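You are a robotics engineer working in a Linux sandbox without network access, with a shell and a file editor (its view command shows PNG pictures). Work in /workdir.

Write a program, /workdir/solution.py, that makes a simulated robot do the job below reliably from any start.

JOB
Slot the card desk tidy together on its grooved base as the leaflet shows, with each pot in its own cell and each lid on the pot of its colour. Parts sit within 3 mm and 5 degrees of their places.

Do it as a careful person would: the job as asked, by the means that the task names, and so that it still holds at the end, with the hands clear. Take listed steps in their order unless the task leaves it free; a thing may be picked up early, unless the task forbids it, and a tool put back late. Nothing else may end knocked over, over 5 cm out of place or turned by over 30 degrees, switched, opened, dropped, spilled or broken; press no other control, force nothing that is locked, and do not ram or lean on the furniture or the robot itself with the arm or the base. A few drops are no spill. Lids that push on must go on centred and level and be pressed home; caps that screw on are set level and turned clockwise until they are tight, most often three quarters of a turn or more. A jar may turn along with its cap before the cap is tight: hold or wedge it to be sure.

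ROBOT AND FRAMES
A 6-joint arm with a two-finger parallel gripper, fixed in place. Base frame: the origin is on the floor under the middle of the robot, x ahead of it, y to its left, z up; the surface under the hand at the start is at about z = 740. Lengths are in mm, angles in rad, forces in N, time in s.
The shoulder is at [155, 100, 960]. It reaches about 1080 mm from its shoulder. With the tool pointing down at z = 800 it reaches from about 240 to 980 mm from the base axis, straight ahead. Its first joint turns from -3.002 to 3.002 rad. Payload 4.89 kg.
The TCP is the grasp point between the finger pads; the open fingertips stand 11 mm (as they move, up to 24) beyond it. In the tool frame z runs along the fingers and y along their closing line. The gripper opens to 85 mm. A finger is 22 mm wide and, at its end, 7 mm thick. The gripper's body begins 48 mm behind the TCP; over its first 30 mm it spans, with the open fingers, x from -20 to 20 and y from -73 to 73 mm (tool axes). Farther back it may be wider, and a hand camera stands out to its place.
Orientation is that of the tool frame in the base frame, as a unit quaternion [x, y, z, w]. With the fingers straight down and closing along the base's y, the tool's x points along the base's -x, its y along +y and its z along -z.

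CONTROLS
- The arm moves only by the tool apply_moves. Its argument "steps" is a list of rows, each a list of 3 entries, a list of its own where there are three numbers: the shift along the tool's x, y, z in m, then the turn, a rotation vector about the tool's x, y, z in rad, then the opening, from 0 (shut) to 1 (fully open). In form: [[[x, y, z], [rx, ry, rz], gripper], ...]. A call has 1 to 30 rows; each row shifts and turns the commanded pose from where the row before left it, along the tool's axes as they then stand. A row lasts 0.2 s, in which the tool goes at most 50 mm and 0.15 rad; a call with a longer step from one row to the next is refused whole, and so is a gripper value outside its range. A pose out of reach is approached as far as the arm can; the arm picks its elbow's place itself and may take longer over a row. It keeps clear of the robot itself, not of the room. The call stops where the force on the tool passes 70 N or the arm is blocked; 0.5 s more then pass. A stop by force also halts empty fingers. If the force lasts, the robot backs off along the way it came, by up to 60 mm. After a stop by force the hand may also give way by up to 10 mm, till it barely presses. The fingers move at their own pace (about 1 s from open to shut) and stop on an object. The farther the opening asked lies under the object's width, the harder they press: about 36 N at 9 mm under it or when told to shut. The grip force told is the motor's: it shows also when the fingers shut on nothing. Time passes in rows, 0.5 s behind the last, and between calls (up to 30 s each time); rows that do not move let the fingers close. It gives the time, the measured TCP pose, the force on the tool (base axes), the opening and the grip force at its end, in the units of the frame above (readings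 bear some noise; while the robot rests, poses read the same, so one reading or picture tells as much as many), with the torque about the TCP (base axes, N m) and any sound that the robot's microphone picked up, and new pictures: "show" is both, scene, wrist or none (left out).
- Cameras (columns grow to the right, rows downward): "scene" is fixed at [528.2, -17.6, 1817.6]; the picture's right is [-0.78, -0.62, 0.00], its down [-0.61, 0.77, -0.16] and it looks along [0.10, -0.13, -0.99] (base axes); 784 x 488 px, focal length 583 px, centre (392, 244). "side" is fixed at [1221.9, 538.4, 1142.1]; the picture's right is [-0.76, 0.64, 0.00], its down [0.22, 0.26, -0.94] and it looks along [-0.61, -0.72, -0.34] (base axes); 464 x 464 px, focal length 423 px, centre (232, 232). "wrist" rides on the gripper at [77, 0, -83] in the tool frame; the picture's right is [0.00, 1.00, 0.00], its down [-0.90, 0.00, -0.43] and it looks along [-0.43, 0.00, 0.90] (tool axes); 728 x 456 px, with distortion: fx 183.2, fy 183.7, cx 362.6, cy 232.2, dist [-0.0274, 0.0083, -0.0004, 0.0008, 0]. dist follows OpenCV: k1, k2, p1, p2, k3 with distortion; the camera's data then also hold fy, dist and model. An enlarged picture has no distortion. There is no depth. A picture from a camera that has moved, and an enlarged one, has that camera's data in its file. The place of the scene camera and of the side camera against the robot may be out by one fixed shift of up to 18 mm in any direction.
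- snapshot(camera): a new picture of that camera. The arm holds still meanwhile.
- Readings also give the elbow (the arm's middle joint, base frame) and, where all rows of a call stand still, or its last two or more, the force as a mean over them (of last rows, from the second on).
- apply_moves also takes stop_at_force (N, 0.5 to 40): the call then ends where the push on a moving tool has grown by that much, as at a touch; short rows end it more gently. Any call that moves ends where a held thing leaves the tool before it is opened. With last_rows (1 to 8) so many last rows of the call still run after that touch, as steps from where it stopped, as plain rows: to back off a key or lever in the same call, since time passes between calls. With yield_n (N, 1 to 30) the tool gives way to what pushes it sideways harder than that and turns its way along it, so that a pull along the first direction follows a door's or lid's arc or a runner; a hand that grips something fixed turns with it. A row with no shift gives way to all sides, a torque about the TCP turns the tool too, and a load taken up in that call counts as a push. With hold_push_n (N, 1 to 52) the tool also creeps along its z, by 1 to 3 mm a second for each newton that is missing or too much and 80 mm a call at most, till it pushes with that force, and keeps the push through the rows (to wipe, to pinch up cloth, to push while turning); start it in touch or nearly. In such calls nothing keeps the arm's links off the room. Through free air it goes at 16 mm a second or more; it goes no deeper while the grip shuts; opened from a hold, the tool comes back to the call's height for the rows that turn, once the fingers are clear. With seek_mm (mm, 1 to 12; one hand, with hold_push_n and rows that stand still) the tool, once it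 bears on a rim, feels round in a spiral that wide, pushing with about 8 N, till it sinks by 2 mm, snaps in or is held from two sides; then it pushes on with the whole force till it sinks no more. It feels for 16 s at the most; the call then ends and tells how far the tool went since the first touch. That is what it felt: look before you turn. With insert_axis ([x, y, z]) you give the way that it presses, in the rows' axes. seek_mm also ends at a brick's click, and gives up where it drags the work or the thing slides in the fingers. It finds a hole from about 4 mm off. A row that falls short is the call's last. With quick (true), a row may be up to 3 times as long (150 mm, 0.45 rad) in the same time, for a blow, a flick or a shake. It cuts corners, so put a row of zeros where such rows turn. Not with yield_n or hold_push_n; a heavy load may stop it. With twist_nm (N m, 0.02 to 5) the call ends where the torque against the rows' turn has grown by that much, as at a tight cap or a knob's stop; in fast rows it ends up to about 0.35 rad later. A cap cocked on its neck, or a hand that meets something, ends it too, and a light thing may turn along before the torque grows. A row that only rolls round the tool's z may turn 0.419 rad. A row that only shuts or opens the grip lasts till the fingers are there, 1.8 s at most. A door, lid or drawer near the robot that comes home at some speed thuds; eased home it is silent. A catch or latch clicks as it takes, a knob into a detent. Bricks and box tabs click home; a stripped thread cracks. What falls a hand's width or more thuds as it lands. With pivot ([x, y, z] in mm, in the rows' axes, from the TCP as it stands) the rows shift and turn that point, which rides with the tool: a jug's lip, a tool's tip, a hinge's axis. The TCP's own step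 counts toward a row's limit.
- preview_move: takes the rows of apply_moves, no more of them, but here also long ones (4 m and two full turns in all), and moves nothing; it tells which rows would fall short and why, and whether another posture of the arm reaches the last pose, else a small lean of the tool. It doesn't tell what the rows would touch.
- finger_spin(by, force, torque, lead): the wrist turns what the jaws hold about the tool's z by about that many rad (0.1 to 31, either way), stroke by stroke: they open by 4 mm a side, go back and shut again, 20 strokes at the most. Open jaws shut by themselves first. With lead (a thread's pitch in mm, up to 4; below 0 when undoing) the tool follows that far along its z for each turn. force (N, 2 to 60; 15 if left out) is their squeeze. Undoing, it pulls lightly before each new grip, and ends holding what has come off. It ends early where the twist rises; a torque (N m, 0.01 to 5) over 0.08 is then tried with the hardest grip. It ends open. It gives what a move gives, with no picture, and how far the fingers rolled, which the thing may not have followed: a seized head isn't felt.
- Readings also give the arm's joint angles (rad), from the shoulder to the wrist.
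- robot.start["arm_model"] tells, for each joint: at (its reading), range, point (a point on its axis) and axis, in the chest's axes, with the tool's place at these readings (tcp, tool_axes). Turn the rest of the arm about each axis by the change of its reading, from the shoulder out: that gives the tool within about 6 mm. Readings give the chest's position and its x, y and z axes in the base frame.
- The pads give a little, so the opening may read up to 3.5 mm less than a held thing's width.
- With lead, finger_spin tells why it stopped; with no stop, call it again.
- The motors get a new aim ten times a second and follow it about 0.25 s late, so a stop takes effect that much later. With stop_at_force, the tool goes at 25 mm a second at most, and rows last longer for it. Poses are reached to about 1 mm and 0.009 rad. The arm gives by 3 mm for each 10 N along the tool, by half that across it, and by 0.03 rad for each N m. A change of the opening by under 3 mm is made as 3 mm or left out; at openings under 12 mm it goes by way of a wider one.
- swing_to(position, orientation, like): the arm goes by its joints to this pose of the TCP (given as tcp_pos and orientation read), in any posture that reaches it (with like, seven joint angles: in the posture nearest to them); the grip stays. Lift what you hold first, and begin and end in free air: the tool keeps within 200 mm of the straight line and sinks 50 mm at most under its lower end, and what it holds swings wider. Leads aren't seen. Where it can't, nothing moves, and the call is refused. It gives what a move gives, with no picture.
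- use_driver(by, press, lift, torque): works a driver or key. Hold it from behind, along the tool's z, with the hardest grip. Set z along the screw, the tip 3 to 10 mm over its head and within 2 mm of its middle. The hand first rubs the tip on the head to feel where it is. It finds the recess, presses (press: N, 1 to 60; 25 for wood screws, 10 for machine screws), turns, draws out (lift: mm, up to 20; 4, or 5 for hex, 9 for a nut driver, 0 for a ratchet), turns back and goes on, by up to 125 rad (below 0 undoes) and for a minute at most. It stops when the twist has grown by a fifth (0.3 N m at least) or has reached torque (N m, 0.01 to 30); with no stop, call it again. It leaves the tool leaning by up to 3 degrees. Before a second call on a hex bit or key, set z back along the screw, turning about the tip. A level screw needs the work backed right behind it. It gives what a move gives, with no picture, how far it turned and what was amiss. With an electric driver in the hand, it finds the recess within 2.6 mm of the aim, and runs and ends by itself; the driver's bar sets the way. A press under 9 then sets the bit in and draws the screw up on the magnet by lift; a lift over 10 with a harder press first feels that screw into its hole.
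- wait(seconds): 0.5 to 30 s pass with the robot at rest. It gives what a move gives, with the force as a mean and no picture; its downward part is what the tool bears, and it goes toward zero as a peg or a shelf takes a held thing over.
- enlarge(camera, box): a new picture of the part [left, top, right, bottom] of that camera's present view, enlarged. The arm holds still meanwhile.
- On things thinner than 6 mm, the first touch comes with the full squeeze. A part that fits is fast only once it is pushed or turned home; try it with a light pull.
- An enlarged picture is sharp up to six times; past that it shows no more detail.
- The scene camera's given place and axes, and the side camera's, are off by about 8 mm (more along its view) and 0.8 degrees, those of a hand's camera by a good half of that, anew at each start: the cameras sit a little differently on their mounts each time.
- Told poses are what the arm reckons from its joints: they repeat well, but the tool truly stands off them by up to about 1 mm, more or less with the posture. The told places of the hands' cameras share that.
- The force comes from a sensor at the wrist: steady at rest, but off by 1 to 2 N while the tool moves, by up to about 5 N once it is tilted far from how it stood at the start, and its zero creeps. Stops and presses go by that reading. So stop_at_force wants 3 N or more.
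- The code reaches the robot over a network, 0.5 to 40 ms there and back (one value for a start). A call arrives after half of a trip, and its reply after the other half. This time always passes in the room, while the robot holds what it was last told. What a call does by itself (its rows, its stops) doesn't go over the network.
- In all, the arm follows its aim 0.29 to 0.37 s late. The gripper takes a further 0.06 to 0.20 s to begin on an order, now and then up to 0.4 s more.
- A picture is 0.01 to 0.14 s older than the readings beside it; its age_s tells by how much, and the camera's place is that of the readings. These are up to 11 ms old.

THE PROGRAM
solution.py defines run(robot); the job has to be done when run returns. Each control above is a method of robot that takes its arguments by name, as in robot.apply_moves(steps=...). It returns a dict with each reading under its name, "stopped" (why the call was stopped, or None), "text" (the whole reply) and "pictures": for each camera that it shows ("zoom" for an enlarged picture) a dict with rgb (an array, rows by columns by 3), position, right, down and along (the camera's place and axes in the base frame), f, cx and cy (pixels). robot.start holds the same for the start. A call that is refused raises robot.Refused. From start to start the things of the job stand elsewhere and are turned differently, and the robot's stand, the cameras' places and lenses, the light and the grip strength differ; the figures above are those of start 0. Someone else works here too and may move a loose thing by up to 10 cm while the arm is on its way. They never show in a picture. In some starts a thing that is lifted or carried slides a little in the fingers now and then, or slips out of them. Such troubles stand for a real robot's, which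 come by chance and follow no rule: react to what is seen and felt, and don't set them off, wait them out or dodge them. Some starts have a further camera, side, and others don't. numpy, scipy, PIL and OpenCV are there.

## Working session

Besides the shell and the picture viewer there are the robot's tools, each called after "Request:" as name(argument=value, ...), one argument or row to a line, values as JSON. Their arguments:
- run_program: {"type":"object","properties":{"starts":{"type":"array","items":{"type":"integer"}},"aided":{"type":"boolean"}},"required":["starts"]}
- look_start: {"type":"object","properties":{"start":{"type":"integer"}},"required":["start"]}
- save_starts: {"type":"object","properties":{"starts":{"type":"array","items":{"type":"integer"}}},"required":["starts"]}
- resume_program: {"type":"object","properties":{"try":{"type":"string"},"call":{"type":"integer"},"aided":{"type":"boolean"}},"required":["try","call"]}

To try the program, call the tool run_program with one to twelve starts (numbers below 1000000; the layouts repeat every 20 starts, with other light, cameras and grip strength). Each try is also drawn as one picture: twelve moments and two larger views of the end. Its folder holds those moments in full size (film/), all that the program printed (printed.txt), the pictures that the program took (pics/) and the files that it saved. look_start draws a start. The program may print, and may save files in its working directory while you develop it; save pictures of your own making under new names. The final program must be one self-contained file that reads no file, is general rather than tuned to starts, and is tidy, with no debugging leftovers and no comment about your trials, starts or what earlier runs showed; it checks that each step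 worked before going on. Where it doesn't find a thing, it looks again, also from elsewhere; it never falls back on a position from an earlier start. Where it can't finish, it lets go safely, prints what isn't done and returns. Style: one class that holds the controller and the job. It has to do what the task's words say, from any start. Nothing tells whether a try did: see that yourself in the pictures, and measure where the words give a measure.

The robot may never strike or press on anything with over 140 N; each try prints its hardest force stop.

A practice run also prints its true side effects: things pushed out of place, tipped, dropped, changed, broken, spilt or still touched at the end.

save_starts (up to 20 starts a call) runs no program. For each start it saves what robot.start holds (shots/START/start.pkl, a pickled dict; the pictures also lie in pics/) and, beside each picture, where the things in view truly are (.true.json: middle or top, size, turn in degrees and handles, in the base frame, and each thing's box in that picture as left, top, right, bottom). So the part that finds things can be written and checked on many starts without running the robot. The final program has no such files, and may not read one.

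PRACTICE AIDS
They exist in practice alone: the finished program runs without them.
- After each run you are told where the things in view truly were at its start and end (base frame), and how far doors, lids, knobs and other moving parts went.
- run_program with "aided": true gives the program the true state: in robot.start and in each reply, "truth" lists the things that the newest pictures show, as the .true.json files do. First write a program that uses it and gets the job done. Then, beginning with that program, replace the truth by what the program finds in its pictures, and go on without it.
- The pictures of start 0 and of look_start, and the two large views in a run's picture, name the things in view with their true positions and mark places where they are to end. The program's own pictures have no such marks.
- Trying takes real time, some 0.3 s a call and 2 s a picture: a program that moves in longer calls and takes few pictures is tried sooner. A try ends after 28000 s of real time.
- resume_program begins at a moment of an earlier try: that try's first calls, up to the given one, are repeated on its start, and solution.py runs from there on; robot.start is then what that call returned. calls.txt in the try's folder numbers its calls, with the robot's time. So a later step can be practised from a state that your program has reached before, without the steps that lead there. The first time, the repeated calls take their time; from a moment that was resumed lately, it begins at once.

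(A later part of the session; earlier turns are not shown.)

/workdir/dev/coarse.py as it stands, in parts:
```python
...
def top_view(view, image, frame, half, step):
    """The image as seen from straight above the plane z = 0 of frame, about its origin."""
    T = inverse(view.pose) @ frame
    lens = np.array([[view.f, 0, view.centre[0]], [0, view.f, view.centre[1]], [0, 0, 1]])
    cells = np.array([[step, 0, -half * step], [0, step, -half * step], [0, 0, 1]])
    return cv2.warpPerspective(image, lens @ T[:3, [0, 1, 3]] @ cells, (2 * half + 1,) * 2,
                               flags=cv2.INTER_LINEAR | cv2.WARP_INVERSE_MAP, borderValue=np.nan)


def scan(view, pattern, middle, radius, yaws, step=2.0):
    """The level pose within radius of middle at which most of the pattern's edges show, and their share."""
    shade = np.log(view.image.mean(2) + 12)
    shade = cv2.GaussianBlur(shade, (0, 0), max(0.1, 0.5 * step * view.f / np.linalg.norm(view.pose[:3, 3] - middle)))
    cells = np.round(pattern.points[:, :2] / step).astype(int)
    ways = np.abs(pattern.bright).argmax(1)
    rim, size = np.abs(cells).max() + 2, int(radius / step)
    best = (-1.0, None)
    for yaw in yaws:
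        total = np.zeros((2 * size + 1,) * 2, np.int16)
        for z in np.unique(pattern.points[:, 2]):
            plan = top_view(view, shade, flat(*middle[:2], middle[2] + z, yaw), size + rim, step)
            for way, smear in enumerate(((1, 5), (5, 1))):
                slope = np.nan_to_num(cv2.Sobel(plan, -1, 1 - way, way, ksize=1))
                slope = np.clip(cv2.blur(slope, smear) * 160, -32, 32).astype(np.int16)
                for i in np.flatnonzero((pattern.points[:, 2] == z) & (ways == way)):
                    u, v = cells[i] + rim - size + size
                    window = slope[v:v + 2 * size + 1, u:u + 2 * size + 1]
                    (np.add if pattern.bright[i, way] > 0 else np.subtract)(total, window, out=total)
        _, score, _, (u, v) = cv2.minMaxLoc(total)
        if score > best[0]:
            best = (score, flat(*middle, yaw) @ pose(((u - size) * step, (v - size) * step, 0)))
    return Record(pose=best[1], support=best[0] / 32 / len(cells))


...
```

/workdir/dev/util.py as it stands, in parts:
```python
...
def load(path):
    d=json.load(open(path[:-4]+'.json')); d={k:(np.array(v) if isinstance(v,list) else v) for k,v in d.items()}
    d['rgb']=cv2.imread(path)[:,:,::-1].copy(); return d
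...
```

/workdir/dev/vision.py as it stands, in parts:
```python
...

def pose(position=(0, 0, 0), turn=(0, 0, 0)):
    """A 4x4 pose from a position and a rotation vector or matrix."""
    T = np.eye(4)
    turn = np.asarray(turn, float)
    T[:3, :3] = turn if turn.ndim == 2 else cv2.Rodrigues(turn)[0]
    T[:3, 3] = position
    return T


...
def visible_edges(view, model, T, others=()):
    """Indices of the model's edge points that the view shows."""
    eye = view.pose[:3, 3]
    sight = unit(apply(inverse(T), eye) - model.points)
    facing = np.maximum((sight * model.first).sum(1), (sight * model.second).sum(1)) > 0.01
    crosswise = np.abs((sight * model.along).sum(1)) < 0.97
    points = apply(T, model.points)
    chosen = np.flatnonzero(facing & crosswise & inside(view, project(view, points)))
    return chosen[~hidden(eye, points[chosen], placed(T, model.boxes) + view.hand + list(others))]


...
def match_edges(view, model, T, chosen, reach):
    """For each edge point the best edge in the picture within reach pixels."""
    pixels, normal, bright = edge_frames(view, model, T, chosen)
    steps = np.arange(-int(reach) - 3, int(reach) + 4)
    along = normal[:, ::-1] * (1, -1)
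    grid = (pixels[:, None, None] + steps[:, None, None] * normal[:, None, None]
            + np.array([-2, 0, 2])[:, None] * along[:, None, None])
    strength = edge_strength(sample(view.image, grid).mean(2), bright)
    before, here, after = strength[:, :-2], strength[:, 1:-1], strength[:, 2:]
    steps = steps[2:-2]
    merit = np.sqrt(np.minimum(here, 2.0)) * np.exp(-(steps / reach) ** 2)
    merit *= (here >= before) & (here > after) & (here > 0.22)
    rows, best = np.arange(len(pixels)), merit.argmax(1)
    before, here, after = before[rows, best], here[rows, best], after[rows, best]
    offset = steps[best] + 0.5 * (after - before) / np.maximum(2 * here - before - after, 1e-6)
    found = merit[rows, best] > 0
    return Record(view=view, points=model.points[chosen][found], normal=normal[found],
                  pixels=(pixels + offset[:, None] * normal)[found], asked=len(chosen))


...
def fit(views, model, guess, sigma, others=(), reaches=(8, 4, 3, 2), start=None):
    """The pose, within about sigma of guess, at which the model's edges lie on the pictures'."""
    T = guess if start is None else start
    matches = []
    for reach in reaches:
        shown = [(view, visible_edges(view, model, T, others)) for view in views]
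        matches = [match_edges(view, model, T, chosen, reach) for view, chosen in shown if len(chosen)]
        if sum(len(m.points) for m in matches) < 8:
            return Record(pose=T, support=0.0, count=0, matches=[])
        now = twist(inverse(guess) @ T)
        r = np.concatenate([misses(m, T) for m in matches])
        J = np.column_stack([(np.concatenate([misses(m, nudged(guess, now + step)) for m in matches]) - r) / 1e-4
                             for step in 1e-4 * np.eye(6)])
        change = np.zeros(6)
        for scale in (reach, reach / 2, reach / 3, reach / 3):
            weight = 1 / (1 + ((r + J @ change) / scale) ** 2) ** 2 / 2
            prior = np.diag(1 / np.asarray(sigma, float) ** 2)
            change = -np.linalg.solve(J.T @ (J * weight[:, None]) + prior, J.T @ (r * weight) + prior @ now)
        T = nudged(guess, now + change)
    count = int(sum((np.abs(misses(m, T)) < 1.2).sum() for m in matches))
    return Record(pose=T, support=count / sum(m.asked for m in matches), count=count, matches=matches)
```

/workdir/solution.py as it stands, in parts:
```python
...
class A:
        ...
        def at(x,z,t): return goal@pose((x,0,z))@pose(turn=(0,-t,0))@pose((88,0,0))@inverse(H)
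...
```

View /workdir/pics/a.png

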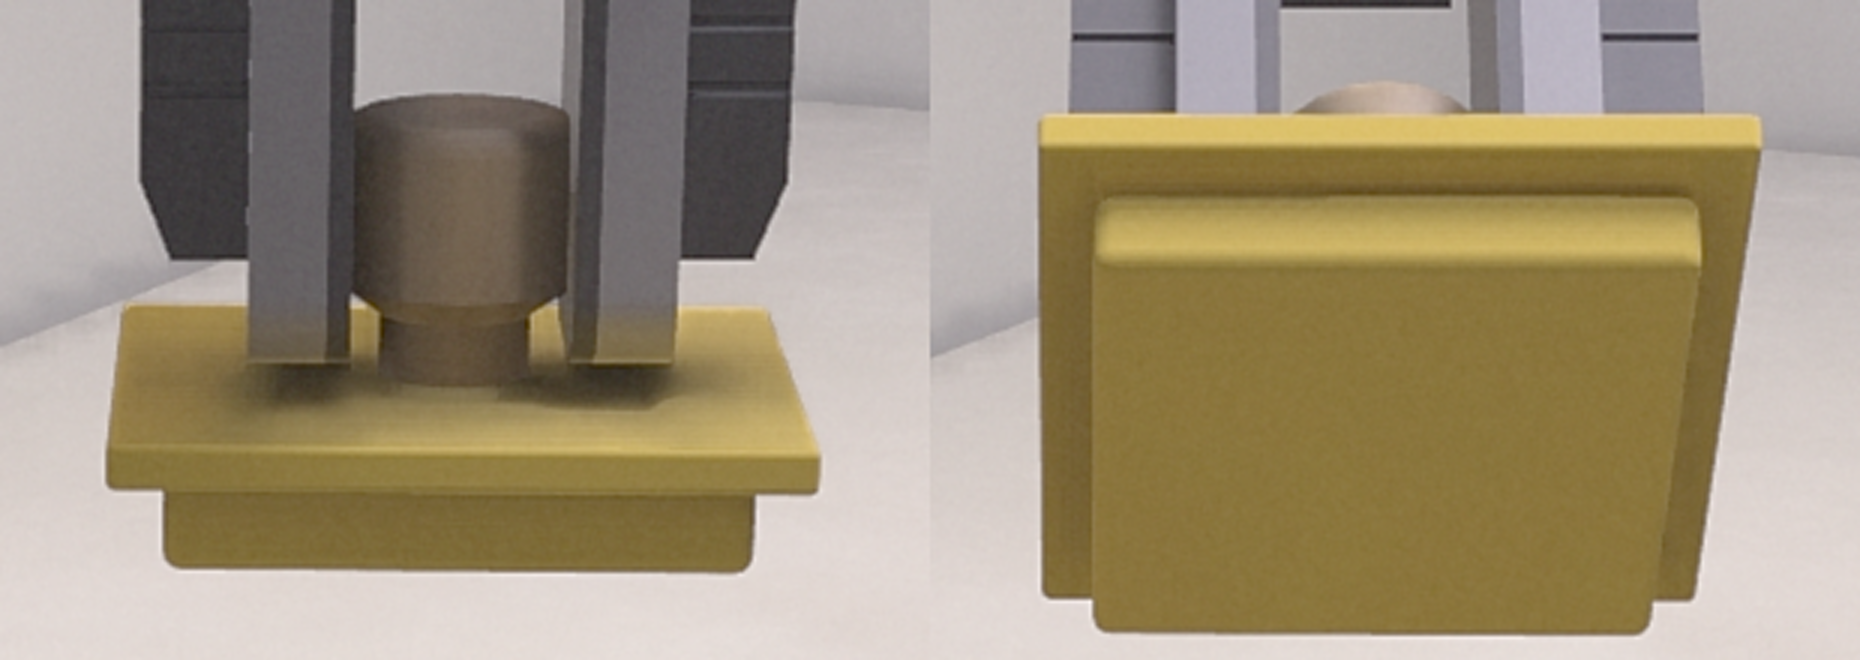

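```bash
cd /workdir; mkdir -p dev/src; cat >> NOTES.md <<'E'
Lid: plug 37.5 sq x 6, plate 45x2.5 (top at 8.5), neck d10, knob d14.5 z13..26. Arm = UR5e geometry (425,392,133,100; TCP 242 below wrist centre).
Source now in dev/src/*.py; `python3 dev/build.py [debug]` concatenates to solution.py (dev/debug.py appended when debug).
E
cat > dev/src/a_geometry.py <<'E'
"""Slots the card desk tidy together on its grooved base, in the order of its leaflet.

Lengths are in mm and angles in rad. A pose is a 4x4 matrix; a box is (pose of its middle, half sizes).
"""
from itertools import permutations, product
from types import SimpleNamespace as Record

import cv2
import numpy as np
from scipy.spatial.transform import Rotation

TABLE_Z, BOARD_Z, BASE_Z = 740.0, 749.0, 758.0
CARD = 3.0
PITCH = 50.0
GROOVE_LENGTH, GROOVE_WIDTH, GROOVE_DEPTH = 178.0, 4.0, 10.0
RACK_PITCH, RAIL_HEIGHT = 34.0, 12.0
POT = 45.0
PLUG = 6.0
FULL_GAP = 85.0
UP = np.array([0.0, 0.0, 1.0])

# Hue from, hue to (degrees), least and most saturation.
COLOURS = {"red": (-20, 8.5, 0.42, 1), "orange": (9, 29, 0.52, 1), "yellow": (35, 60, 0.47, 1),
           "green": (85, 160, 0.25, 1), "teal": (163, 199, 0.33, 1), "blue": (216, 245, 0.33, 1),
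           "grey": (0, 360, 0, 0.19)}
BASE_TINT = np.array([1.0, 0.787, 0.6])


# ---------------------------------------------------------------- geometry

def pose(position=(0, 0, 0), turn=(0, 0, 0)):
    """A pose from a position and a rotation vector or matrix."""
    T = np.eye(4)
    turn = np.asarray(turn, float)
    T[:3, :3] = turn if turn.ndim == 2 else cv2.Rodrigues(turn)[0]
    T[:3, 3] = position
    return T


def flat(x, y, z, yaw=0.0):
    return pose((x, y, z), (0, 0, yaw))


def downward(position=(0, 0, 0), yaw=0.0, pitch=0.0):
    """The tool pointing down, its x along yaw, then pitched about its closing line."""
    return flat(*position, yaw) @ pose(turn=(np.pi, 0, 0)) @ pose(turn=(0, pitch, 0))


def inverse(T):
    return pose(-T[:3, :3].T @ T[:3, 3], T[:3, :3].T)


def apply(T, points):
    return np.asarray(points, float) @ T[:3, :3].T + T[:3, 3]


def twist(T):
    """Position and rotation vector of a pose, as six numbers."""
    return np.concatenate([T[:3, 3], Rotation.from_matrix(T[:3, :3]).as_rotvec()])


def nudged(T, step):
    return T @ pose(step[:3], step[3:])


def shifted(T, offset):
    return pose(offset) @ T


def raised(T, height):
    return shifted(T, UP * height)


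def backed(T, distance):
    return T @ pose((0, 0, -distance))


def heading(T):
    return np.arctan2(T[..., 1, 0], T[..., 0, 0])


def wrap(angle):
    return (angle + np.pi) % (2 * np.pi) - np.pi


def length(v):
    return np.linalg.norm(v, axis=-1)


def unit(v):
    return v / np.maximum(length(v), 1e-9)[..., None]


def apart(A, B):
    """The distance and the angle between two poses."""
    change = twist(inverse(A) @ B)
    return length(change[:3]), length(change[3:])


def box(x, y, z):
    """A box from its three spans; a single number stands for a span to both sides."""
    spans = np.sort([(-span, span) if np.isscalar(span) else span for span in (x, y, z)]).astype(float)
    return pose(spans.mean(1)), (spans[:, 1] - spans[:, 0]) / 2


def placed(T, boxes):
    return [(T @ middle, half) for middle, half in boxes]


def corners(boxes):
    signs = np.array(list(product((-1, 1), repeat=3)))
    return np.concatenate([apply(middle, signs * half) for middle, half in boxes])


def hidden(eyes, points, boxes, shrink=0.25):
    """Which points a box hides from the eye, or from their eyes."""
    out = np.zeros(len(points), bool)
    for middle, half in boxes:
        back = inverse(middle)
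        start = apply(back, points)
        way = apply(back, eyes) - start
        way[np.abs(way) < 1e-9] = 1e-9
        low, high = (shrink - half - start) / way, (half - shrink - start) / way
        enter, leave = np.minimum(low, high).max(1), np.maximum(low, high).min(1)
        out |= (enter < leave) & (leave > 0) & (enter < 1)
    return out


def distances(points, boxes):
    """How far each point lies from each box."""
    middles, halves = (np.array(column) for column in zip(*boxes))
    local = np.einsum("mji,...mj->...mi", middles[:, :3, :3], points[..., None, :] - middles[:, :3, 3])
    return length(np.maximum(np.abs(local) - halves, 0))


def clearance(frames, boxes, others, enough=25.0):
    """For each of the frames, the least room between the boxes that ride with it and the others."""
    room = np.full(len(frames), enough)
    if not (len(frames) and boxes and others):
        return room
    mine = (frames[:, None] @ np.array([middle for middle, _ in boxes])).reshape(-1, 4, 4)
    sizes = np.tile([half for _, half in boxes], (len(frames), 1))
    i, j = np.nonzero(distances(mine[:, :3, 3], others) - length(sizes)[:, None] < enough)
    theirs, halves = (np.array(column)[j] for column in zip(*others))
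    edges = mine[i, :3, :3].transpose(0, 2, 1) @ theirs[:, :3, :3]
    offset = np.einsum("pji,pj->pi", theirs[:, :3, :3], mine[i, :3, 3] - theirs[:, :3, 3])
    crossed = np.cross(np.eye(3)[:, None], edges[:, None]).reshape(-1, 9, 3)
    axes = np.concatenate([np.broadcast_to(np.eye(3), edges.shape), edges, crossed], axis=1)
    gaps = (np.abs(axes @ offset[..., None]) - np.abs(axes) @ halves[..., None]
            - np.abs(axes @ edges.transpose(0, 2, 1)) @ sizes[i, :, None])[..., 0]
    gaps = np.where(length(axes) > 1e-3, gaps / np.maximum(length(axes), 1e-3), -np.inf)
    np.minimum.at(room, i // len(boxes), gaps.max(1))
    return room
E
cat > dev/src/b_shapes.py <<'E'
from a_geometry import *


# ---------------------------------------------------------------- shapes of the things

def edge_model(edges, boxes, spacing):
    """Points along edges given as (start, end, face normal, face normal, bright side), and solid boxes."""
    rows = []
    for start, end, first, second, bright in edges:
        start, end = np.array(start, float), np.array(end, float)
        margin = min(1 / length(end - start), 1 / 3)
        for t in np.linspace(margin, 1 - margin, max(2, int(length(end - start) / spacing))):
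            rows.append([start + t * (end - start), unit(end - start), first, second, bright])
    points, along, first, second, bright = np.array(rows, float).transpose(1, 0, 2)
    return Record(points=points, along=along, first=first, second=second, bright=bright, boxes=boxes)


def joined(pieces):
    """One edge model from pieces given as (pose, edge model)."""
    ways = {name: np.concatenate([getattr(model, name) @ T[:3, :3].T for T, model in pieces])
            for name in ("along", "first", "second", "bright")}
    return Record(points=np.concatenate([apply(T, model.points) for T, model in pieces]),
                  boxes=[b for T, model in pieces for b in placed(T, model.boxes)], **ways)


def loop(points, face, lit=0):
    """The edges of a level polygon, anticlockwise; lit is 1 where its inside is the brighter side."""
    points = np.array(points, float)
    outs = np.cross(unit(np.roll(points, -1, 0) - points), UP)
    return [(start, end, face, out, -lit * out) for start, end, out in zip(points, np.roll(points, -1, 0), outs)]


def ring(half_x, half_y, z, face=UP, lit=0, y=0.0):
    return loop([(-half_x, y - half_y, z), (half_x, y - half_y, z),
                 (half_x, y + half_y, z), (-half_x, y + half_y, z)], face, lit)


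def base_edges():
    """The label and the grooves. The origin is the middle of the base's top; the label lies towards -y."""
    grooves = [ring(GROOVE_LENGTH / 2, GROOVE_WIDTH / 2, 0, lit=-1, y=y) for y in (-PITCH, 0, PITCH)]
    return ring(30, 4, 0, lit=1, y=-65), sum(grooves, [])


def grip(tool, width, gap, cost, squeeze=None):
    """A way to hold a part: the tool in the part's frame, and the gaps to come with and to ask for."""
    return Record(pose=tool, width=width, gap=gap, cost=cost, squeeze=squeeze or 0.0)


def shape(kind, model, hull, sides, grips, entry, coloured=None):
    """What is known of a kind of part. Its origin is the middle of its underside.

    sides is the order of its symmetry, and entry how deep it goes into its place.
    """
    rng = np.random.default_rng(0)
    solids = coloured or model.boxes
    body = [apply(middle, rng.uniform(-1, 1, (int(np.prod(half) / 25) + 1, 3)) * np.maximum(half - 1.2, 0))
            for middle, half in solids]
    bounds = box(*np.column_stack([corners(model.boxes).min(0), corners(model.boxes).max(0)]))
    turns = [flat(0, 0, 0, 2 * np.pi * k / sides) for k in range(sides)]
    return Record(kind=kind, model=model, hull=corners(hull), body=np.concatenate(body), bounds=bounds,
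                  half=bounds[1], turns=turns, entry=entry,
                  grips=[Record(**{**vars(g), "pose": turn @ g.pose}) for turn in turns for g in grips])


def wall_model(half, height, slots, slots_up):
    """A slotted wall that runs along x; the mouths of its slots are chamfered."""
    gap, depth, wide, high = 1.9, 21.0, 2.3, 4.5
    ends = [-half] + [slot + side * gap for slot in slots for side in (-1, 1)] + [half]
    spine, root, waist, mouth = np.abs(height * slots_up - np.array([height, depth, high, 0]))
    outline, boxes = [(-half, spine)], [box(half, CARD / 2, (spine, root))]
    for left, right in zip(ends[::2], ends[1::2]):
        outline += [(left, root)] * (left != -half)
        outline += [(left, waist), (left + wide, mouth), (right - wide, mouth), (right, waist)]
        outline += [(right, root)] * (right != half)
        boxes.append(box((left, right), CARD / 2, (spine, waist)))
        boxes.append(box((left + wide, right - wide), CARD / 2, (root, mouth)))
    points = np.insert(np.array(outline + [(half, spine)]), 1, 0.0, axis=1)
    across = np.array([0.0, 1.0, 0.0])
    normals = np.cross(unit(np.roll(points, -1, 0) - points), across) * (1 if slots_up else -1)
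    edges = []
    for i, (point, following) in enumerate(zip(points, np.roll(points, -1, 0))):
        edges.append((point - across * CARD / 2, point + across * CARD / 2, normals[i - 1], normals[i], 0 * UP))
        for face in (across, -across):
            edges.append((point + face * CARD / 2, following + face * CARD / 2, face, normals[i], 0 * UP))
    return edge_model(edges, boxes, 3.0)


def wall_shape(kind, half, height, slots, slots_up, holds, entry):
    """A wall is pinched from above between two slots, best with the camera towards its nearer end."""
    grips = []
    for (x, dear), yaw, lean, shallow in product(holds, (0, np.pi), range(-4, 5), (0, 9)):
        pitch = np.radians(10 * lean)
        pads = RAIL_HEIGHT + 19 + 5 * abs(np.sin(pitch)) + shallow
        cost = dear + (yaw > 0 and x > 0) * 2.5 + abs(lean) * 0.6 + shallow / 9
        grips.append(grip(backed(downward((x, 0, pads), yaw, pitch), 10), CARD, 15.0, cost))
    return shape(kind, wall_model(half, height, slots, slots_up), [box(half, CARD / 2, (0, height))], 2, grips, entry)


def pot_shape(height):
    """An open square pot, pinched by one of its sides."""
    outer, inner = POT / 2, POT / 2 - CARD
    edges = ring(outer, outer, height) + ring(inner, inner, height, lit=-1) + ring(outer, outer, 0, -UP)
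    boxes = [box(outer, outer, (0, CARD))]
    for side in (-1, 1):
        boxes.append(box((side * inner, side * outer), outer, (0, height)))
        boxes.append(box(outer, (side * inner, side * outer), (0, height)))
        edges += [((side * outer, other * outer, 0), (side * outer, other * outer, height),
                   (side, 0, 0), (0, other, 0), 0 * UP) for other in (-1, 1)]
    depth = min(height - 45.5, 24.0)
    grips = [grip(backed(downward((0, outer - CARD / 2, height - depth), yaw), 24), CARD, 14.0, 0.0)
             for yaw in (0, np.pi)]
    return shape("pot", edge_model(edges, boxes, 2.5), [box(outer, outer, (0, height))], 4, grips, 42.0)


def lid_shape():
    """A plate with a plug under it, held by its round knob."""
    outer, plug, top, knob, height = POT / 2, 18.75, PLUG + 2.5, 7.25, 26.0
    angles = np.linspace(0, 2 * np.pi, 12, endpoint=False)
    edges = ring(outer, outer, top) + ring(outer, outer, PLUG, -UP) + ring(plug, plug, 0.3, -UP)
    edges += loop(np.column_stack([knob * np.cos(angles), knob * np.sin(angles), 0 * angles + height - 0.8]), UP)
    card = [box(outer, outer, (PLUG, top)), box(plug, plug, (0, PLUG))]
    model = edge_model(edges, card + [box(knob - 1, knob - 1, (top, height - 1))], 2.5)
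    grips = [grip(backed(downward((0, 0, top + 3), yaw), 24), 2 * knob, 28.0, cost)
             for yaw, cost in ((0, 0.0), (np.pi / 4, 1.0))]
    return shape("lid", model, card, 4, grips, PLUG, coloured=card[:1])


BASE = edge_model(sum(base_edges(), []), [box(100, 73, (TABLE_Z - BASE_Z, 0))], 3.0)
BASE_PATTERN = edge_model(base_edges()[0] * 3 + base_edges()[1], [], 20.0)

# The rack's origin is the middle of its board's top. The short walls stand in the four lanes towards -y.
LANES = [(lane - 3) * RACK_PITCH for lane in range(7)]
RACK_BOXES = [box(100, 119, (TABLE_Z - BOARD_Z, 0))]
RACK_BOXES += [box(60, (y + side * 2, y + side * 7), (0, RAIL_HEIGHT)) for y in LANES for side in (-1, 1)]
RACK_PATTERN = edge_model(ring(100, 119, 0, lit=1) * 2 + [e for y in LANES[:4] for e in ring(63, 2, 42, lit=1, y=y)],
                          [], 20.0)

# The leaflet's origin is the middle of its lower edge; it leans back towards +y.
SHEET = pose(turn=(np.radians(60), 0, 0))
LEAFLET_BOXES = placed(SHEET, [box(210, (0, 297), 2)]) + [box(210, (60, 200), (0, 100))]

LONG_WALL = wall_shape("long wall", 88.0, 52.0, (-75, -25, 25, 75), True, ((50, 0), (0, 3)), GROOVE_DEPTH)
SHORT_WALL = wall_shape("short wall", 63.0, 42.0, (-50, 0, 50), False, ((25, 0),), 42.0)
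LOW_POT, LID = pot_shape(58.0), lid_shape()


def leaflet_steps():
    """The places to fill, in the leaflet's order: (name, shape, colour, pose on the base)."""
    back, front = PITCH / 2, -PITCH / 2
    steps = [(f"{name} long wall", LONG_WALL, "grey", flat(0, y, -GROOVE_DEPTH))
             for name, y in (("back", PITCH), ("middle", 0), ("front", -PITCH))]
    steps += [(f"short wall {k + 1}", SHORT_WALL, "grey", flat((k - 1.5) * PITCH, 0, 0, np.pi / 2)) for k in range(4)]
    pots = {"blue": (LOW_POT, PITCH, back), "orange": (pot_shape(78.0), 0, back),
            "teal": (pot_shape(92.0), -PITCH, back), "green": (LOW_POT, PITCH, front),
            "yellow": (LOW_POT, 0, front), "red": (LOW_POT, -PITCH, front)}
    steps += [(f"{colour} pot", form, colour, flat(x, y, 0)) for colour, (form, x, y) in pots.items()]
    steps += [(f"{colour} lid", LID, colour, flat(*pots[colour][1:], 2 * LOW_POT.half[2] - PLUG))
              for colour in ("green", "yellow", "red", "blue")]
    return steps
E
cat > dev/src/d_arm.py <<'E'
from c_pictures import *


# ---------------------------------------------------------------- hand and arm

CAMERA = pose((77, 0, -83), np.array([[0, 1, 0], [-0.9023, 0, -0.431], [-0.431, 0, 0.9023]]).T)
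HOUSING = [box(20, 38, (-49, -78)), box(30, 50, (-78, -103)), box(38, 38, (-103, -200)),
           box((-55, -30), 17, (-85, -121))]
CAMERA_BOXES = [box((62, 98), 14, (-84, -118)), box((38, 70), 10, (-102, -136))]


def fingertip(gap):
    """How far the fingertips stand beyond the TCP."""
    return np.interp(gap, (0, 21, 58, FULL_GAP), (24, 23.5, 19, 11))


def finger_boxes(gap):
    tip, face, elbow = fingertip(gap), gap / 2, np.interp(gap, (0, 21, FULL_GAP), (62, 66, 75))
    boxes = []
    for side in (-1, 1):
        boxes += [box(11, (side * face, side * (face + 7)), (tip, tip - 38)),
                  box(7.5, (side * face, side * (face + 13.5)), (tip - 6, tip - 42)),
                  box(17.5, (side * face, side * min(face + 32, elbow)), (tip - 39, tip - 52)),
                  box(17.5, (side * 4, side * min(face + 44, elbow)), (tip - 52, -55)),
                  box(19, (side * 4, side * elbow), (-52, -92))]
    return boxes


def hand_boxes(gap):
    return finger_boxes(gap) + HOUSING + CAMERA_BOXES


def measure_arm(start):
    """The arm's link lengths and joint ranges, from the robot's own model of it."""
    model = start["arm_model"]
    points, axes, tcp = np.array(model["point"]), np.array(model["axis"]), np.array(model["tcp"])
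    foot, shoulder, _, elbow, wrist, knuckle, _ = points
    across, forward = axes[1], -axes[5]
    centre = knuckle + forward * ((tcp - knuckle) @ forward)
    upper, fore = length(np.cross([elbow - shoulder, wrist - elbow], across))
    return Record(foot=foot + start["chest position"], upper=upper, fore=fore, aside=(centre - foot) @ across,
                  link=length(centre - knuckle), hand=length(tcp - centre), offset=(knuckle - wrist) @ across,
                  most_roll=model["range"][6][1] - 0.06)


def wrist_axes(arm, positions, pointing):
    """The wrist's centre, the shoulder's axis and the fifth joint's axis for TCPs and tool z axes."""
    centre = positions - arm.hand * pointing
    x, y = (centre - arm.foot)[:, :2].T
    bearing = np.arctan2(y, x) - np.arcsin(np.minimum(arm.aside / np.hypot(x, y), 1))
    across = np.column_stack([-np.sin(bearing), np.cos(bearing), 0 * bearing])
    return centre, across, unit(np.cross(across, pointing))


def posture(arm, tools):
    """For tool poses: whether the arm reaches them, the last joint's angle, and points along the links."""
    pointing, sideways = tools[:, :3, 2], tools[:, :3, 0]
    centre, across, fifth = wrist_axes(arm, tools[:, :3, 3], pointing)
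    knuckle = centre + arm.link * fifth
    span = knuckle - arm.aside * across - arm.foot
    far = length(span)
    along = (far ** 2 + arm.upper ** 2 - arm.fore ** 2) / (2 * far)
    rise = np.sqrt(np.maximum(arm.upper ** 2 - along ** 2, 0))
    elbow = arm.foot + unit(span) * along[:, None] + np.cross(unit(span), across) * rise[:, None]
    wrist = knuckle - arm.offset * across
    roll = np.arctan2((np.cross(fifth, sideways) * pointing).sum(1), (fifth * sideways).sum(1))
    reached = ((far < arm.upper + arm.fore - 12) & (far > 150) & (np.abs(roll) < arm.most_roll)
               & (np.abs((across * pointing).sum(1)) < 0.9) & (length((centre - arm.foot)[:, :2]) > arm.aside + 70))
    links = [centre, knuckle] + [wrist + t * (elbow - wrist) for t in np.linspace(0, 1, 5)]
    return Record(reached=reached, roll=roll, links=np.stack(links, axis=1))


def swing(arm, start, goal):
    """Poses from start to goal, round the arm's foot and without passing the last joint's stop."""
    rolls = posture(arm, np.array([start, goal])).roll
    ends = np.array([start[:3, 3], goal[:3, 3]]) - arm.foot
    bearings = np.unwrap(np.arctan2(ends[:, 1], ends[:, 0]))
    count = max(apart(start, goal)[0] / 25, apart(start, goal)[1] / 0.1, abs(rolls[1] - rolls[0]) / 0.1)
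    t = np.linspace(0, 1, int(count) + 2)[1:, None]
    blend = np.hstack([1 - t, t])
    radius, bearing, roll = blend @ length(ends[:, :2]), blend @ bearings, (blend @ rolls)[:, None]
    positions = arm.foot + np.column_stack([radius * np.cos(bearing), radius * np.sin(bearing), blend @ ends[:, 2]])
    pointing = unit(blend @ np.array([start[:3, 2], goal[:3, 2]]))
    fifth = wrist_axes(arm, positions, pointing)[2]
    sideways = np.cos(roll) * fifth + np.sin(roll) * np.cross(pointing, fifth)
    return [pose(p, np.column_stack([x, np.cross(z, x), z])) for p, x, z in zip(positions, sideways, pointing)]


def line(start, goal, stride=25.0):
    """Poses along the straight way from start to goal."""
    distance, angle = apart(start, goal)
    count = max(1, int(np.ceil(max(distance / stride, angle / 0.1) - 1e-6)))
    change = twist(inverse(start) @ goal)
    return [nudged(start, change * (k + 1) / count) for k in range(count)]
E
python3 - <<'E'
import re
src=open('/workdir/dev/vision.py').read()
E
cat > dev/src/c_pictures.py <<'E'
from b_shapes import *


# ---------------------------------------------------------------- pictures

def make_view(picture, mount=np.eye(4), gains=1.0, screens=()):
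    """A picture without distortion. mount corrects its camera's pose; screens are boxes in front of it."""
    axes = np.column_stack([picture["right"], picture["down"], picture["along"]])
    told = pose(picture["position"], Rotation.from_matrix(axes).as_matrix())
    image = cv2.GaussianBlur(picture["rgb"].astype(np.float32), (0, 0), 0.8)
    return Record(image=image, told=told, pose=told @ mount, gains=gains, f=picture["f"],
                  centre=np.array([picture["cx"], picture["cy"]]) - 0.5, screens=list(screens))


def project(view, points):
    local = apply(inverse(view.pose), points)
    return view.f * local[..., :2] / np.maximum(local[..., 2:], 1.0) + view.centre


def cast(view, pixels, z):
    """Where the rays through pixels come down to the height z."""
    rays = np.insert((pixels - view.centre) / view.f, 2, 1.0, axis=-1) @ view.pose[:3, :3].T
    return view.pose[:3, 3] + rays * ((z - view.pose[2, 3]) / np.minimum(rays[..., 2], -0.05))[..., None]


def shown(view, points, others=()):
    """Indices of the points that lie in the picture with nothing in front of them."""
    pixels = project(view, points)
    chosen = np.flatnonzero(((pixels > 3) & (pixels < np.array(view.image.shape[1::-1]) - 4)).all(-1))
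    return chosen[~hidden(view.pose[:3, 3], points[chosen], view.screens + list(others))]


def sample(image, pixels):
    grid = pixels.reshape(len(pixels), -1, 2).astype(np.float32)
    values = cv2.remap(image, grid, None, cv2.INTER_LINEAR, borderMode=cv2.BORDER_REPLICATE)
    return values.reshape(pixels.shape[:-1] + image.shape[2:])


def white_balance(view, base):
    """Channel gains that give the base's wood its own colour."""
    spots = apply(base, list(product(range(-80, 81, 4), (-35, -15, 15, 35), [0])))
    gains = BASE_TINT / np.median(sample(view.image, project(view, spots[shown(view, spots)])), axis=0)
    return gains / gains.mean()


def colour_mask(view, colour):
    low, high, least, most = COLOURS[colour]
    hue, saturation, value = cv2.split(cv2.cvtColor(np.float32(view.image * view.gains), cv2.COLOR_RGB2HSV))
    return np.uint8(((hue - low) % 360 <= high - low) & (saturation >= least) & (saturation <= most) & (value > 12))


def coverage(view, form, colour, T, others=()):
    """The share of a part's visible body that has its colour in the picture; None if it is hidden."""
    body = apply(T, form.body)
    knob = placed(T, form.model.boxes[-1:]) if form is LID else []
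    body = body[shown(view, body, list(others) + knob)]
    return sample(colour_mask(view, colour), project(view, body)).mean() if len(body) >= 8 else None


# ---------------------------------------------------------------- coarse searches

def top_view(view, image, frame, half, step):
    """The image as seen from straight above the plane z = 0 of frame, about its origin."""
    T = inverse(view.pose) @ frame
    lens = np.array([[view.f, 0, view.centre[0]], [0, view.f, view.centre[1]], [0, 0, 1]])
    cells = np.array([[step, 0, -half * step], [0, step, -half * step], [0, 0, 1]])
    return cv2.warpPerspective(image, lens @ T[:3, [0, 1, 3]] @ cells, (2 * half + 1,) * 2,
                               flags=cv2.INTER_LINEAR | cv2.WARP_INVERSE_MAP, borderValue=np.nan)


def scan(view, pattern, middle, radius, yaws, step=2.0):
    """The level pose within radius of middle at which most of the pattern's edges show, and their share."""
    blur = max(0.1, 0.5 * step * view.f / length(view.pose[:3, 3] - middle))
    shade = cv2.GaussianBlur(np.log(view.image.mean(2) + 12), (0, 0), blur)
    cells, ways = np.round(pattern.points[:, :2] / step).astype(int), np.abs(pattern.bright).argmax(1)
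    rim, size = np.abs(cells).max() + 2, int(radius / step)
    best = Record(support=-1.0)
    for yaw in yaws:
        total = np.zeros((2 * size + 1,) * 2, np.int16)
        for z in np.unique(pattern.points[:, 2]):
            plan = top_view(view, shade, flat(*middle[:2], middle[2] + z, yaw), size + rim, step)
            for way, smear in enumerate(((1, 5), (5, 1))):
                slope = np.nan_to_num(cv2.Sobel(plan, -1, 1 - way, way, ksize=1))
                slope = np.clip(cv2.blur(slope, smear) * 160, -32, 32).astype(np.int16)
                for i in np.flatnonzero((pattern.points[:, 2] == z) & (ways == way)):
                    u, v = cells[i] + rim
                    window = slope[v:v + 2 * size + 1, u:u + 2 * size + 1]
                    (np.add if pattern.bright[i, way] > 0 else np.subtract)(total, window, out=total)
        _, score, _, (u, v) = cv2.minMaxLoc(total)
        if score / 32 / len(cells) > best.support:
            best = Record(pose=flat(*middle, yaw) @ flat((u - size) * step, (v - size) * step, 0),
                          support=score / 32 / len(cells))
    return best


def find_leaflet(view, near):
    """The pose at which the leaning sheet covers white and has the table round its lower part."""
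    hue, saturation, value = cv2.split(cv2.cvtColor(np.float32(view.image * view.gains), cv2.COLOR_RGB2HSV))
    white = (saturation < 0.16) & (value > 0.75 * np.percentile(value[saturation < 0.16], 95))
    wood = (saturation > 0.2) & (np.abs(hue - 28) < 18)
    paper = np.pad(cv2.GaussianBlur(np.float32(white) - wood, (0, 0), 1.5), 1)
    across, up = np.linspace(-1, 1, 9), np.linspace(0, 1, 6)

    def border(inset):
        x, y = 210 - inset, 297 - 2 * inset
        return [(x * u, inset + y * v, 0) for u, v in [*product(across, (0, 1)), *product((-1, 1), up[1:-1])]]

    def scores(places, inset):
        points = apply(SHEET, border(inset) + border(-inset))
        x, y, yaw = (column[:, None] for column in places.T)
        world = np.stack([x + np.cos(yaw) * points[:, 0] - np.sin(yaw) * points[:, 1],
                          y + np.sin(yaw) * points[:, 0] + np.cos(yaw) * points[:, 1],
                          TABLE_Z + points[:, 2] + 0 * x], axis=-1)
        inner, outer = np.split(sample(paper, project(view, world) + 1), 2, axis=1)
        return (inner + np.maximum(inner - outer, 0) * (inner > 0)).mean(1) / 3

    place, score = np.array([*near[:2], 0.0]), 0.0
    for steps, stride, inset in (((16, 16, 15), (30, 30, 0.21), 25), ((6, 6, 5), (8, 8, 0.04), 10),
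                                 ((5, 5, 4), (2.5, 2.5, 0.012), 5)):
        places = place + np.array(list(product(*(range(-n, n + 1) for n in steps)))) * stride
        merit = np.concatenate([scores(chunk, inset) for chunk in np.array_split(places, 4)])
        place, score = places[merit.argmax()], merit.max()
    return Record(pose=flat(*place[:2], TABLE_Z, place[2]), support=score)


def blobs(view, mask, least, most):
    """The outlines of the mask's patches that are between least and most mm2 large on the table."""
    mask = cv2.morphologyEx(mask, cv2.MORPH_OPEN, np.ones((3, 3), np.uint8))
    outlines = [c[:, 0].astype(float) for c in cv2.findContours(mask, cv2.RETR_EXTERNAL, cv2.CHAIN_APPROX_NONE)[0]]
    depths = [apply(inverse(view.pose), cast(view, c.mean(0), BASE_Z + 10))[2] for c in outlines]
    return [c for c, depth in zip(outlines, depths)
            if least < cv2.contourArea(np.float32(c)) * (depth / view.f) ** 2 < most]


def attitudes(form):
    """Rotations in which a pot or a lid may rest, and how unusual each is."""
    leans = [(0, 1, 0.0), (15, 8, 0.15), (90, 4, 0.3), (180, 1, 0.4)]
    leans += [(27, 8, 0.2), (130, 4, 0.4)] if form is LID else [(75, 4, 0.5), (105, 4, 0.5)]
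    found = [(flat(0, 0, 0, np.radians(yaw + 360 * k / ways)) @ pose(turn=(np.radians(lean), 0, 0))
              @ flat(0, 0, 0, -2 * np.pi * k / ways), unusual)
             for lean, ways, unusual in leans for k in range(ways) for yaw in range(0, 90, 9)]
    return np.array([T for T, _ in found]), np.array([unusual for _, unusual in found])


def match_outline(view, form, outline, levels=(744.0,)):
    """Poses of a pot or lid whose silhouette is like the outline, the best first, and their misfits in mm."""
    angles = np.linspace(0, 2 * np.pi, 24, endpoint=False)
    ways = np.array([np.cos(angles), np.sin(angles)])
    wanted = (outline @ ways).max(0) + 0.5
    turns, unusual = attitudes(form)
    poses, unusual = np.tile(turns, (len(levels), 1, 1)), np.tile(unusual, len(levels))
    floor = np.repeat(levels, len(turns))
    spokes = (form.hull - form.hull.mean(0)) @ poses[:, :3, :3].transpose(0, 2, 1)
    height = floor - (corners(form.model.boxes) - form.hull.mean(0)).dot(poses[:, 2, :3].T).min(0)
    pixels = np.tile(outline.mean(0), (len(poses), 1))
    for _ in range(4):
        middles = cast(view, pixels, height)
        scale = apply(inverse(view.pose), middles)[:, 2:] / view.f
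        misfit = np.clip((wanted - (project(view, middles[:, None] + spokes) @ ways).max(1)) * scale, -6, 6)
        pixels += 2 * (misfit / scale) @ ways.T / len(angles)
    poses[:, :3, 3] = middles - poses[:, :3, :3] @ form.hull.mean(0)
    cost = np.abs(misfit).mean(1) + unusual + (floor - min(levels)) / 100
    return poses[np.argsort(cost)], np.sort(cost)


# ---------------------------------------------------------------- fitting edge models

def visible_edges(view, model, T, others=(), most=700):
    """Indices of the model's edge points that the view shows."""
    sight = unit(apply(inverse(T), view.pose[:3, 3]) - model.points)
    facing = np.maximum((sight * model.first).sum(1), (sight * model.second).sum(1)) > 0.01
    chosen = np.flatnonzero(facing & (np.abs((sight * model.along).sum(1)) < 0.97))
    chosen = chosen[shown(view, apply(T, model.points[chosen]), placed(T, model.boxes) + list(others))]
    return chosen[::len(chosen) // most + 1]


def edge_profiles(view, model, T, chosen, reach):
    """Edge points in the picture, their normals, and how sharply the colour changes within reach along them."""
    points = model.points[chosen]
    pixels = project(view, apply(T, points))
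    along = unit(project(view, apply(T, points + model.along[chosen])) - pixels)
    normal = along[:, ::-1] * (1, -1)
    bright = ((project(view, apply(T, points + model.bright[chosen])) - pixels) * normal).sum(1).round(6)
    grid = (pixels[:, None, None] + np.arange(-reach - 1, reach + 2)[:, None, None] * normal[:, None, None]
            + np.array([-2, 0, 2])[:, None] * along[:, None, None])
    colours = sample(view.image, grid).mean(2)
    change = (colours[:, 2:] - colours[:, :-2]) / 2
    strength = length(change) / np.sqrt(colours[:, 1:-1].mean(-1) + 25) * (change.sum(-1) * bright[:, None] >= 0)
    return Record(view=view, points=points, pixels=pixels, normal=normal, strength=strength)


def match_edges(view, model, T, chosen, reach):
    """For each edge point the best edge in the picture within reach pixels."""
    seen = edge_profiles(view, model, T, chosen, reach + 1)
    before, here, after = seen.strength[:, :-2], seen.strength[:, 1:-1], seen.strength[:, 2:]
    steps = np.arange(-reach, reach + 1)
    merit = np.sqrt(np.minimum(here, 2.0)) * np.exp(-(steps / reach) ** 2)
    merit *= (here >= before) & (here > after) & (here > 0.25)
    rows, best = np.arange(len(chosen)), merit.argmax(1)
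    before, here, after = before[rows, best], here[rows, best], after[rows, best]
    offset = steps[best] + 0.5 * (after - before) / np.maximum(2 * here - before - after, 1e-6)
    found = merit[rows, best] > 0
    return Record(view=view, points=seen.points[found], normal=seen.normal[found],
                  pixels=(seen.pixels + offset[:, None] * seen.normal)[found])


def misses(matches, T):
    """Distances in pixels between matched edges and the model's at pose T."""
    return np.concatenate([((project(m.view, apply(T, m.points)) - m.pixels) * m.normal).sum(1) for m in matches])


def slopes(residuals, x):
    r = residuals(x)
    return r, np.column_stack([(residuals(x + 1e-3 * e) - r) / 1e-3 for e in np.eye(len(x))])


def solve(residuals, x, scales):
    """Robust least squares from x on, for parameters that are expected to be zero within one."""
    for scale in scales:
        r, J = slopes(residuals, x)
        weight = 0.5 / (1 + (r / scale) ** 2) ** 2
        x = x - np.linalg.solve(J.T @ (J * weight[:, None]) + np.eye(len(x)), J.T @ (r * weight) + x)
    return x


def climb(sights, model, guess, sigma, x):
    """Searches widely round x (in units of sigma) for where the model's edges gather most contrast."""
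    def pose_at(z):
        return nudged(guess, z * sigma)

    reach, rng = 64, np.random.default_rng(0)
    seen = [edge_profiles(view, model, pose_at(x), chosen, reach) for view, chosen in sights]
    J = slopes(lambda z: misses(seen, pose_at(z)), x)[1].astype(np.float32)
    strength = np.concatenate([s.strength for s in seen])
    peak = (strength >= np.roll(strength, 1, 1)) & (strength > np.roll(strength, -1, 1))
    reward = np.float32(np.sqrt(np.clip(strength - 0.15, 0, 1.5)) * peak)
    reward[:, [0, -1]] = 0
    power, ways = np.linalg.eigh(J.T @ J / len(J))
    pace = np.sqrt(np.maximum(power, 1e-9))
    best, width = np.zeros((1, 6)), max(min(pace.max(), 24.0), 2.0)
    while width > 0.6:
        spread = np.minimum(width / pace, 1.0 if len(best) == 1 else 0.6)
        tries = np.concatenate([best, best[rng.integers(len(best), size=1500)]
                                + (rng.normal(size=(1500, 6)) * spread) @ ways.T])
        blur = max(width / 2.5, 0.9)
        soft = cv2.GaussianBlur(reward, (2 * int(3 * blur) + 1, 1), blur) * blur * 2.5
        cells = np.clip(np.float32(tries) @ J.T + reach + 0.5, 0, 2 * reach).astype(np.int32)
        merit = soft[np.arange(len(J)), cells].mean(1) - 0.004 * ((tries + x) ** 2).sum(1)
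        best, width = tries[np.argsort(-merit)[:25]], width / 1.7
    return x + best[0]


def fit(views, model, guess, sigma, others=(), climbs=1):
    """The pose, within about sigma of guess, at which the model's edges lie on the pictures'.

    support is the share of its visible edges that the pictures bear out.
    """
    sigma, x = np.asarray(sigma, float), np.zeros(6)
    for stage in range(climbs + 1):
        T = nudged(guess, x * sigma)
        sights = [(view, visible_edges(view, model, T, others)) for view in views]
        sights = [(view, chosen) for view, chosen in sights if len(chosen)]
        asked = sum(len(chosen) for _, chosen in sights)
        if asked < 8:
            return Record(pose=guess, support=0.0, asked=asked, matches=[])
        if stage < climbs:
            x = climb(sights, model, guess, sigma, x)
    for reach in (3, 2):
        matches = [match_edges(view, model, nudged(guess, x * sigma), chosen, reach) for view, chosen in sights]
        x = solve(lambda z: misses(matches, nudged(guess, z * sigma)), x, (reach, reach / 2))
    T = nudged(guess, x * sigma)
    return Record(pose=T, support=(np.abs(misses(matches, T)) < 1.3).sum() / asked, asked=asked, matches=matches)
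E
cat > dev/t_scene.py <<'E'
import sys,time,pickle,json;sys.path.insert(0,'dev/src')
from d_arm import *
np.set_printoptions(precision=1,suppress=True,linewidth=170)
out={};ims=[]
for s in range(int(sys.argv[1]),int(sys.argv[2])):
    st=pickle.load(open(f'shots/{s}/start.pkl','rb'));v=make_view(st['pictures']['scene'])
    t=json.load(open(f'shots/{s}/pics/000_scene.true.json'))['things']
    mid=cast(v,v.centre,758)
    t0=time.time();b=scan(v,BASE_PATTERN,mid,600,np.radians(np.arange(0,360,3)));t1=time.time()
    r=scan(v,RACK_PATTERN,b.pose[:3,3]-[0,0,9],400,np.radians(np.arange(0,360,2)));t2=time.time()
    v.gains=white_balance(v,b.pose);l=find_leaflet(v,b.pose[:3,3]);t3=time.time()
    B=[x for x in t if x['name']=='grooved base'];w=[x for x in t if 'wall' in x['name']]
    eb=(b.pose[:2,3]-B[0]['centre'][:2],round(np.degrees(wrap(heading(b.pose)-np.radians(B[0]['yaw']))),1)) if B else None
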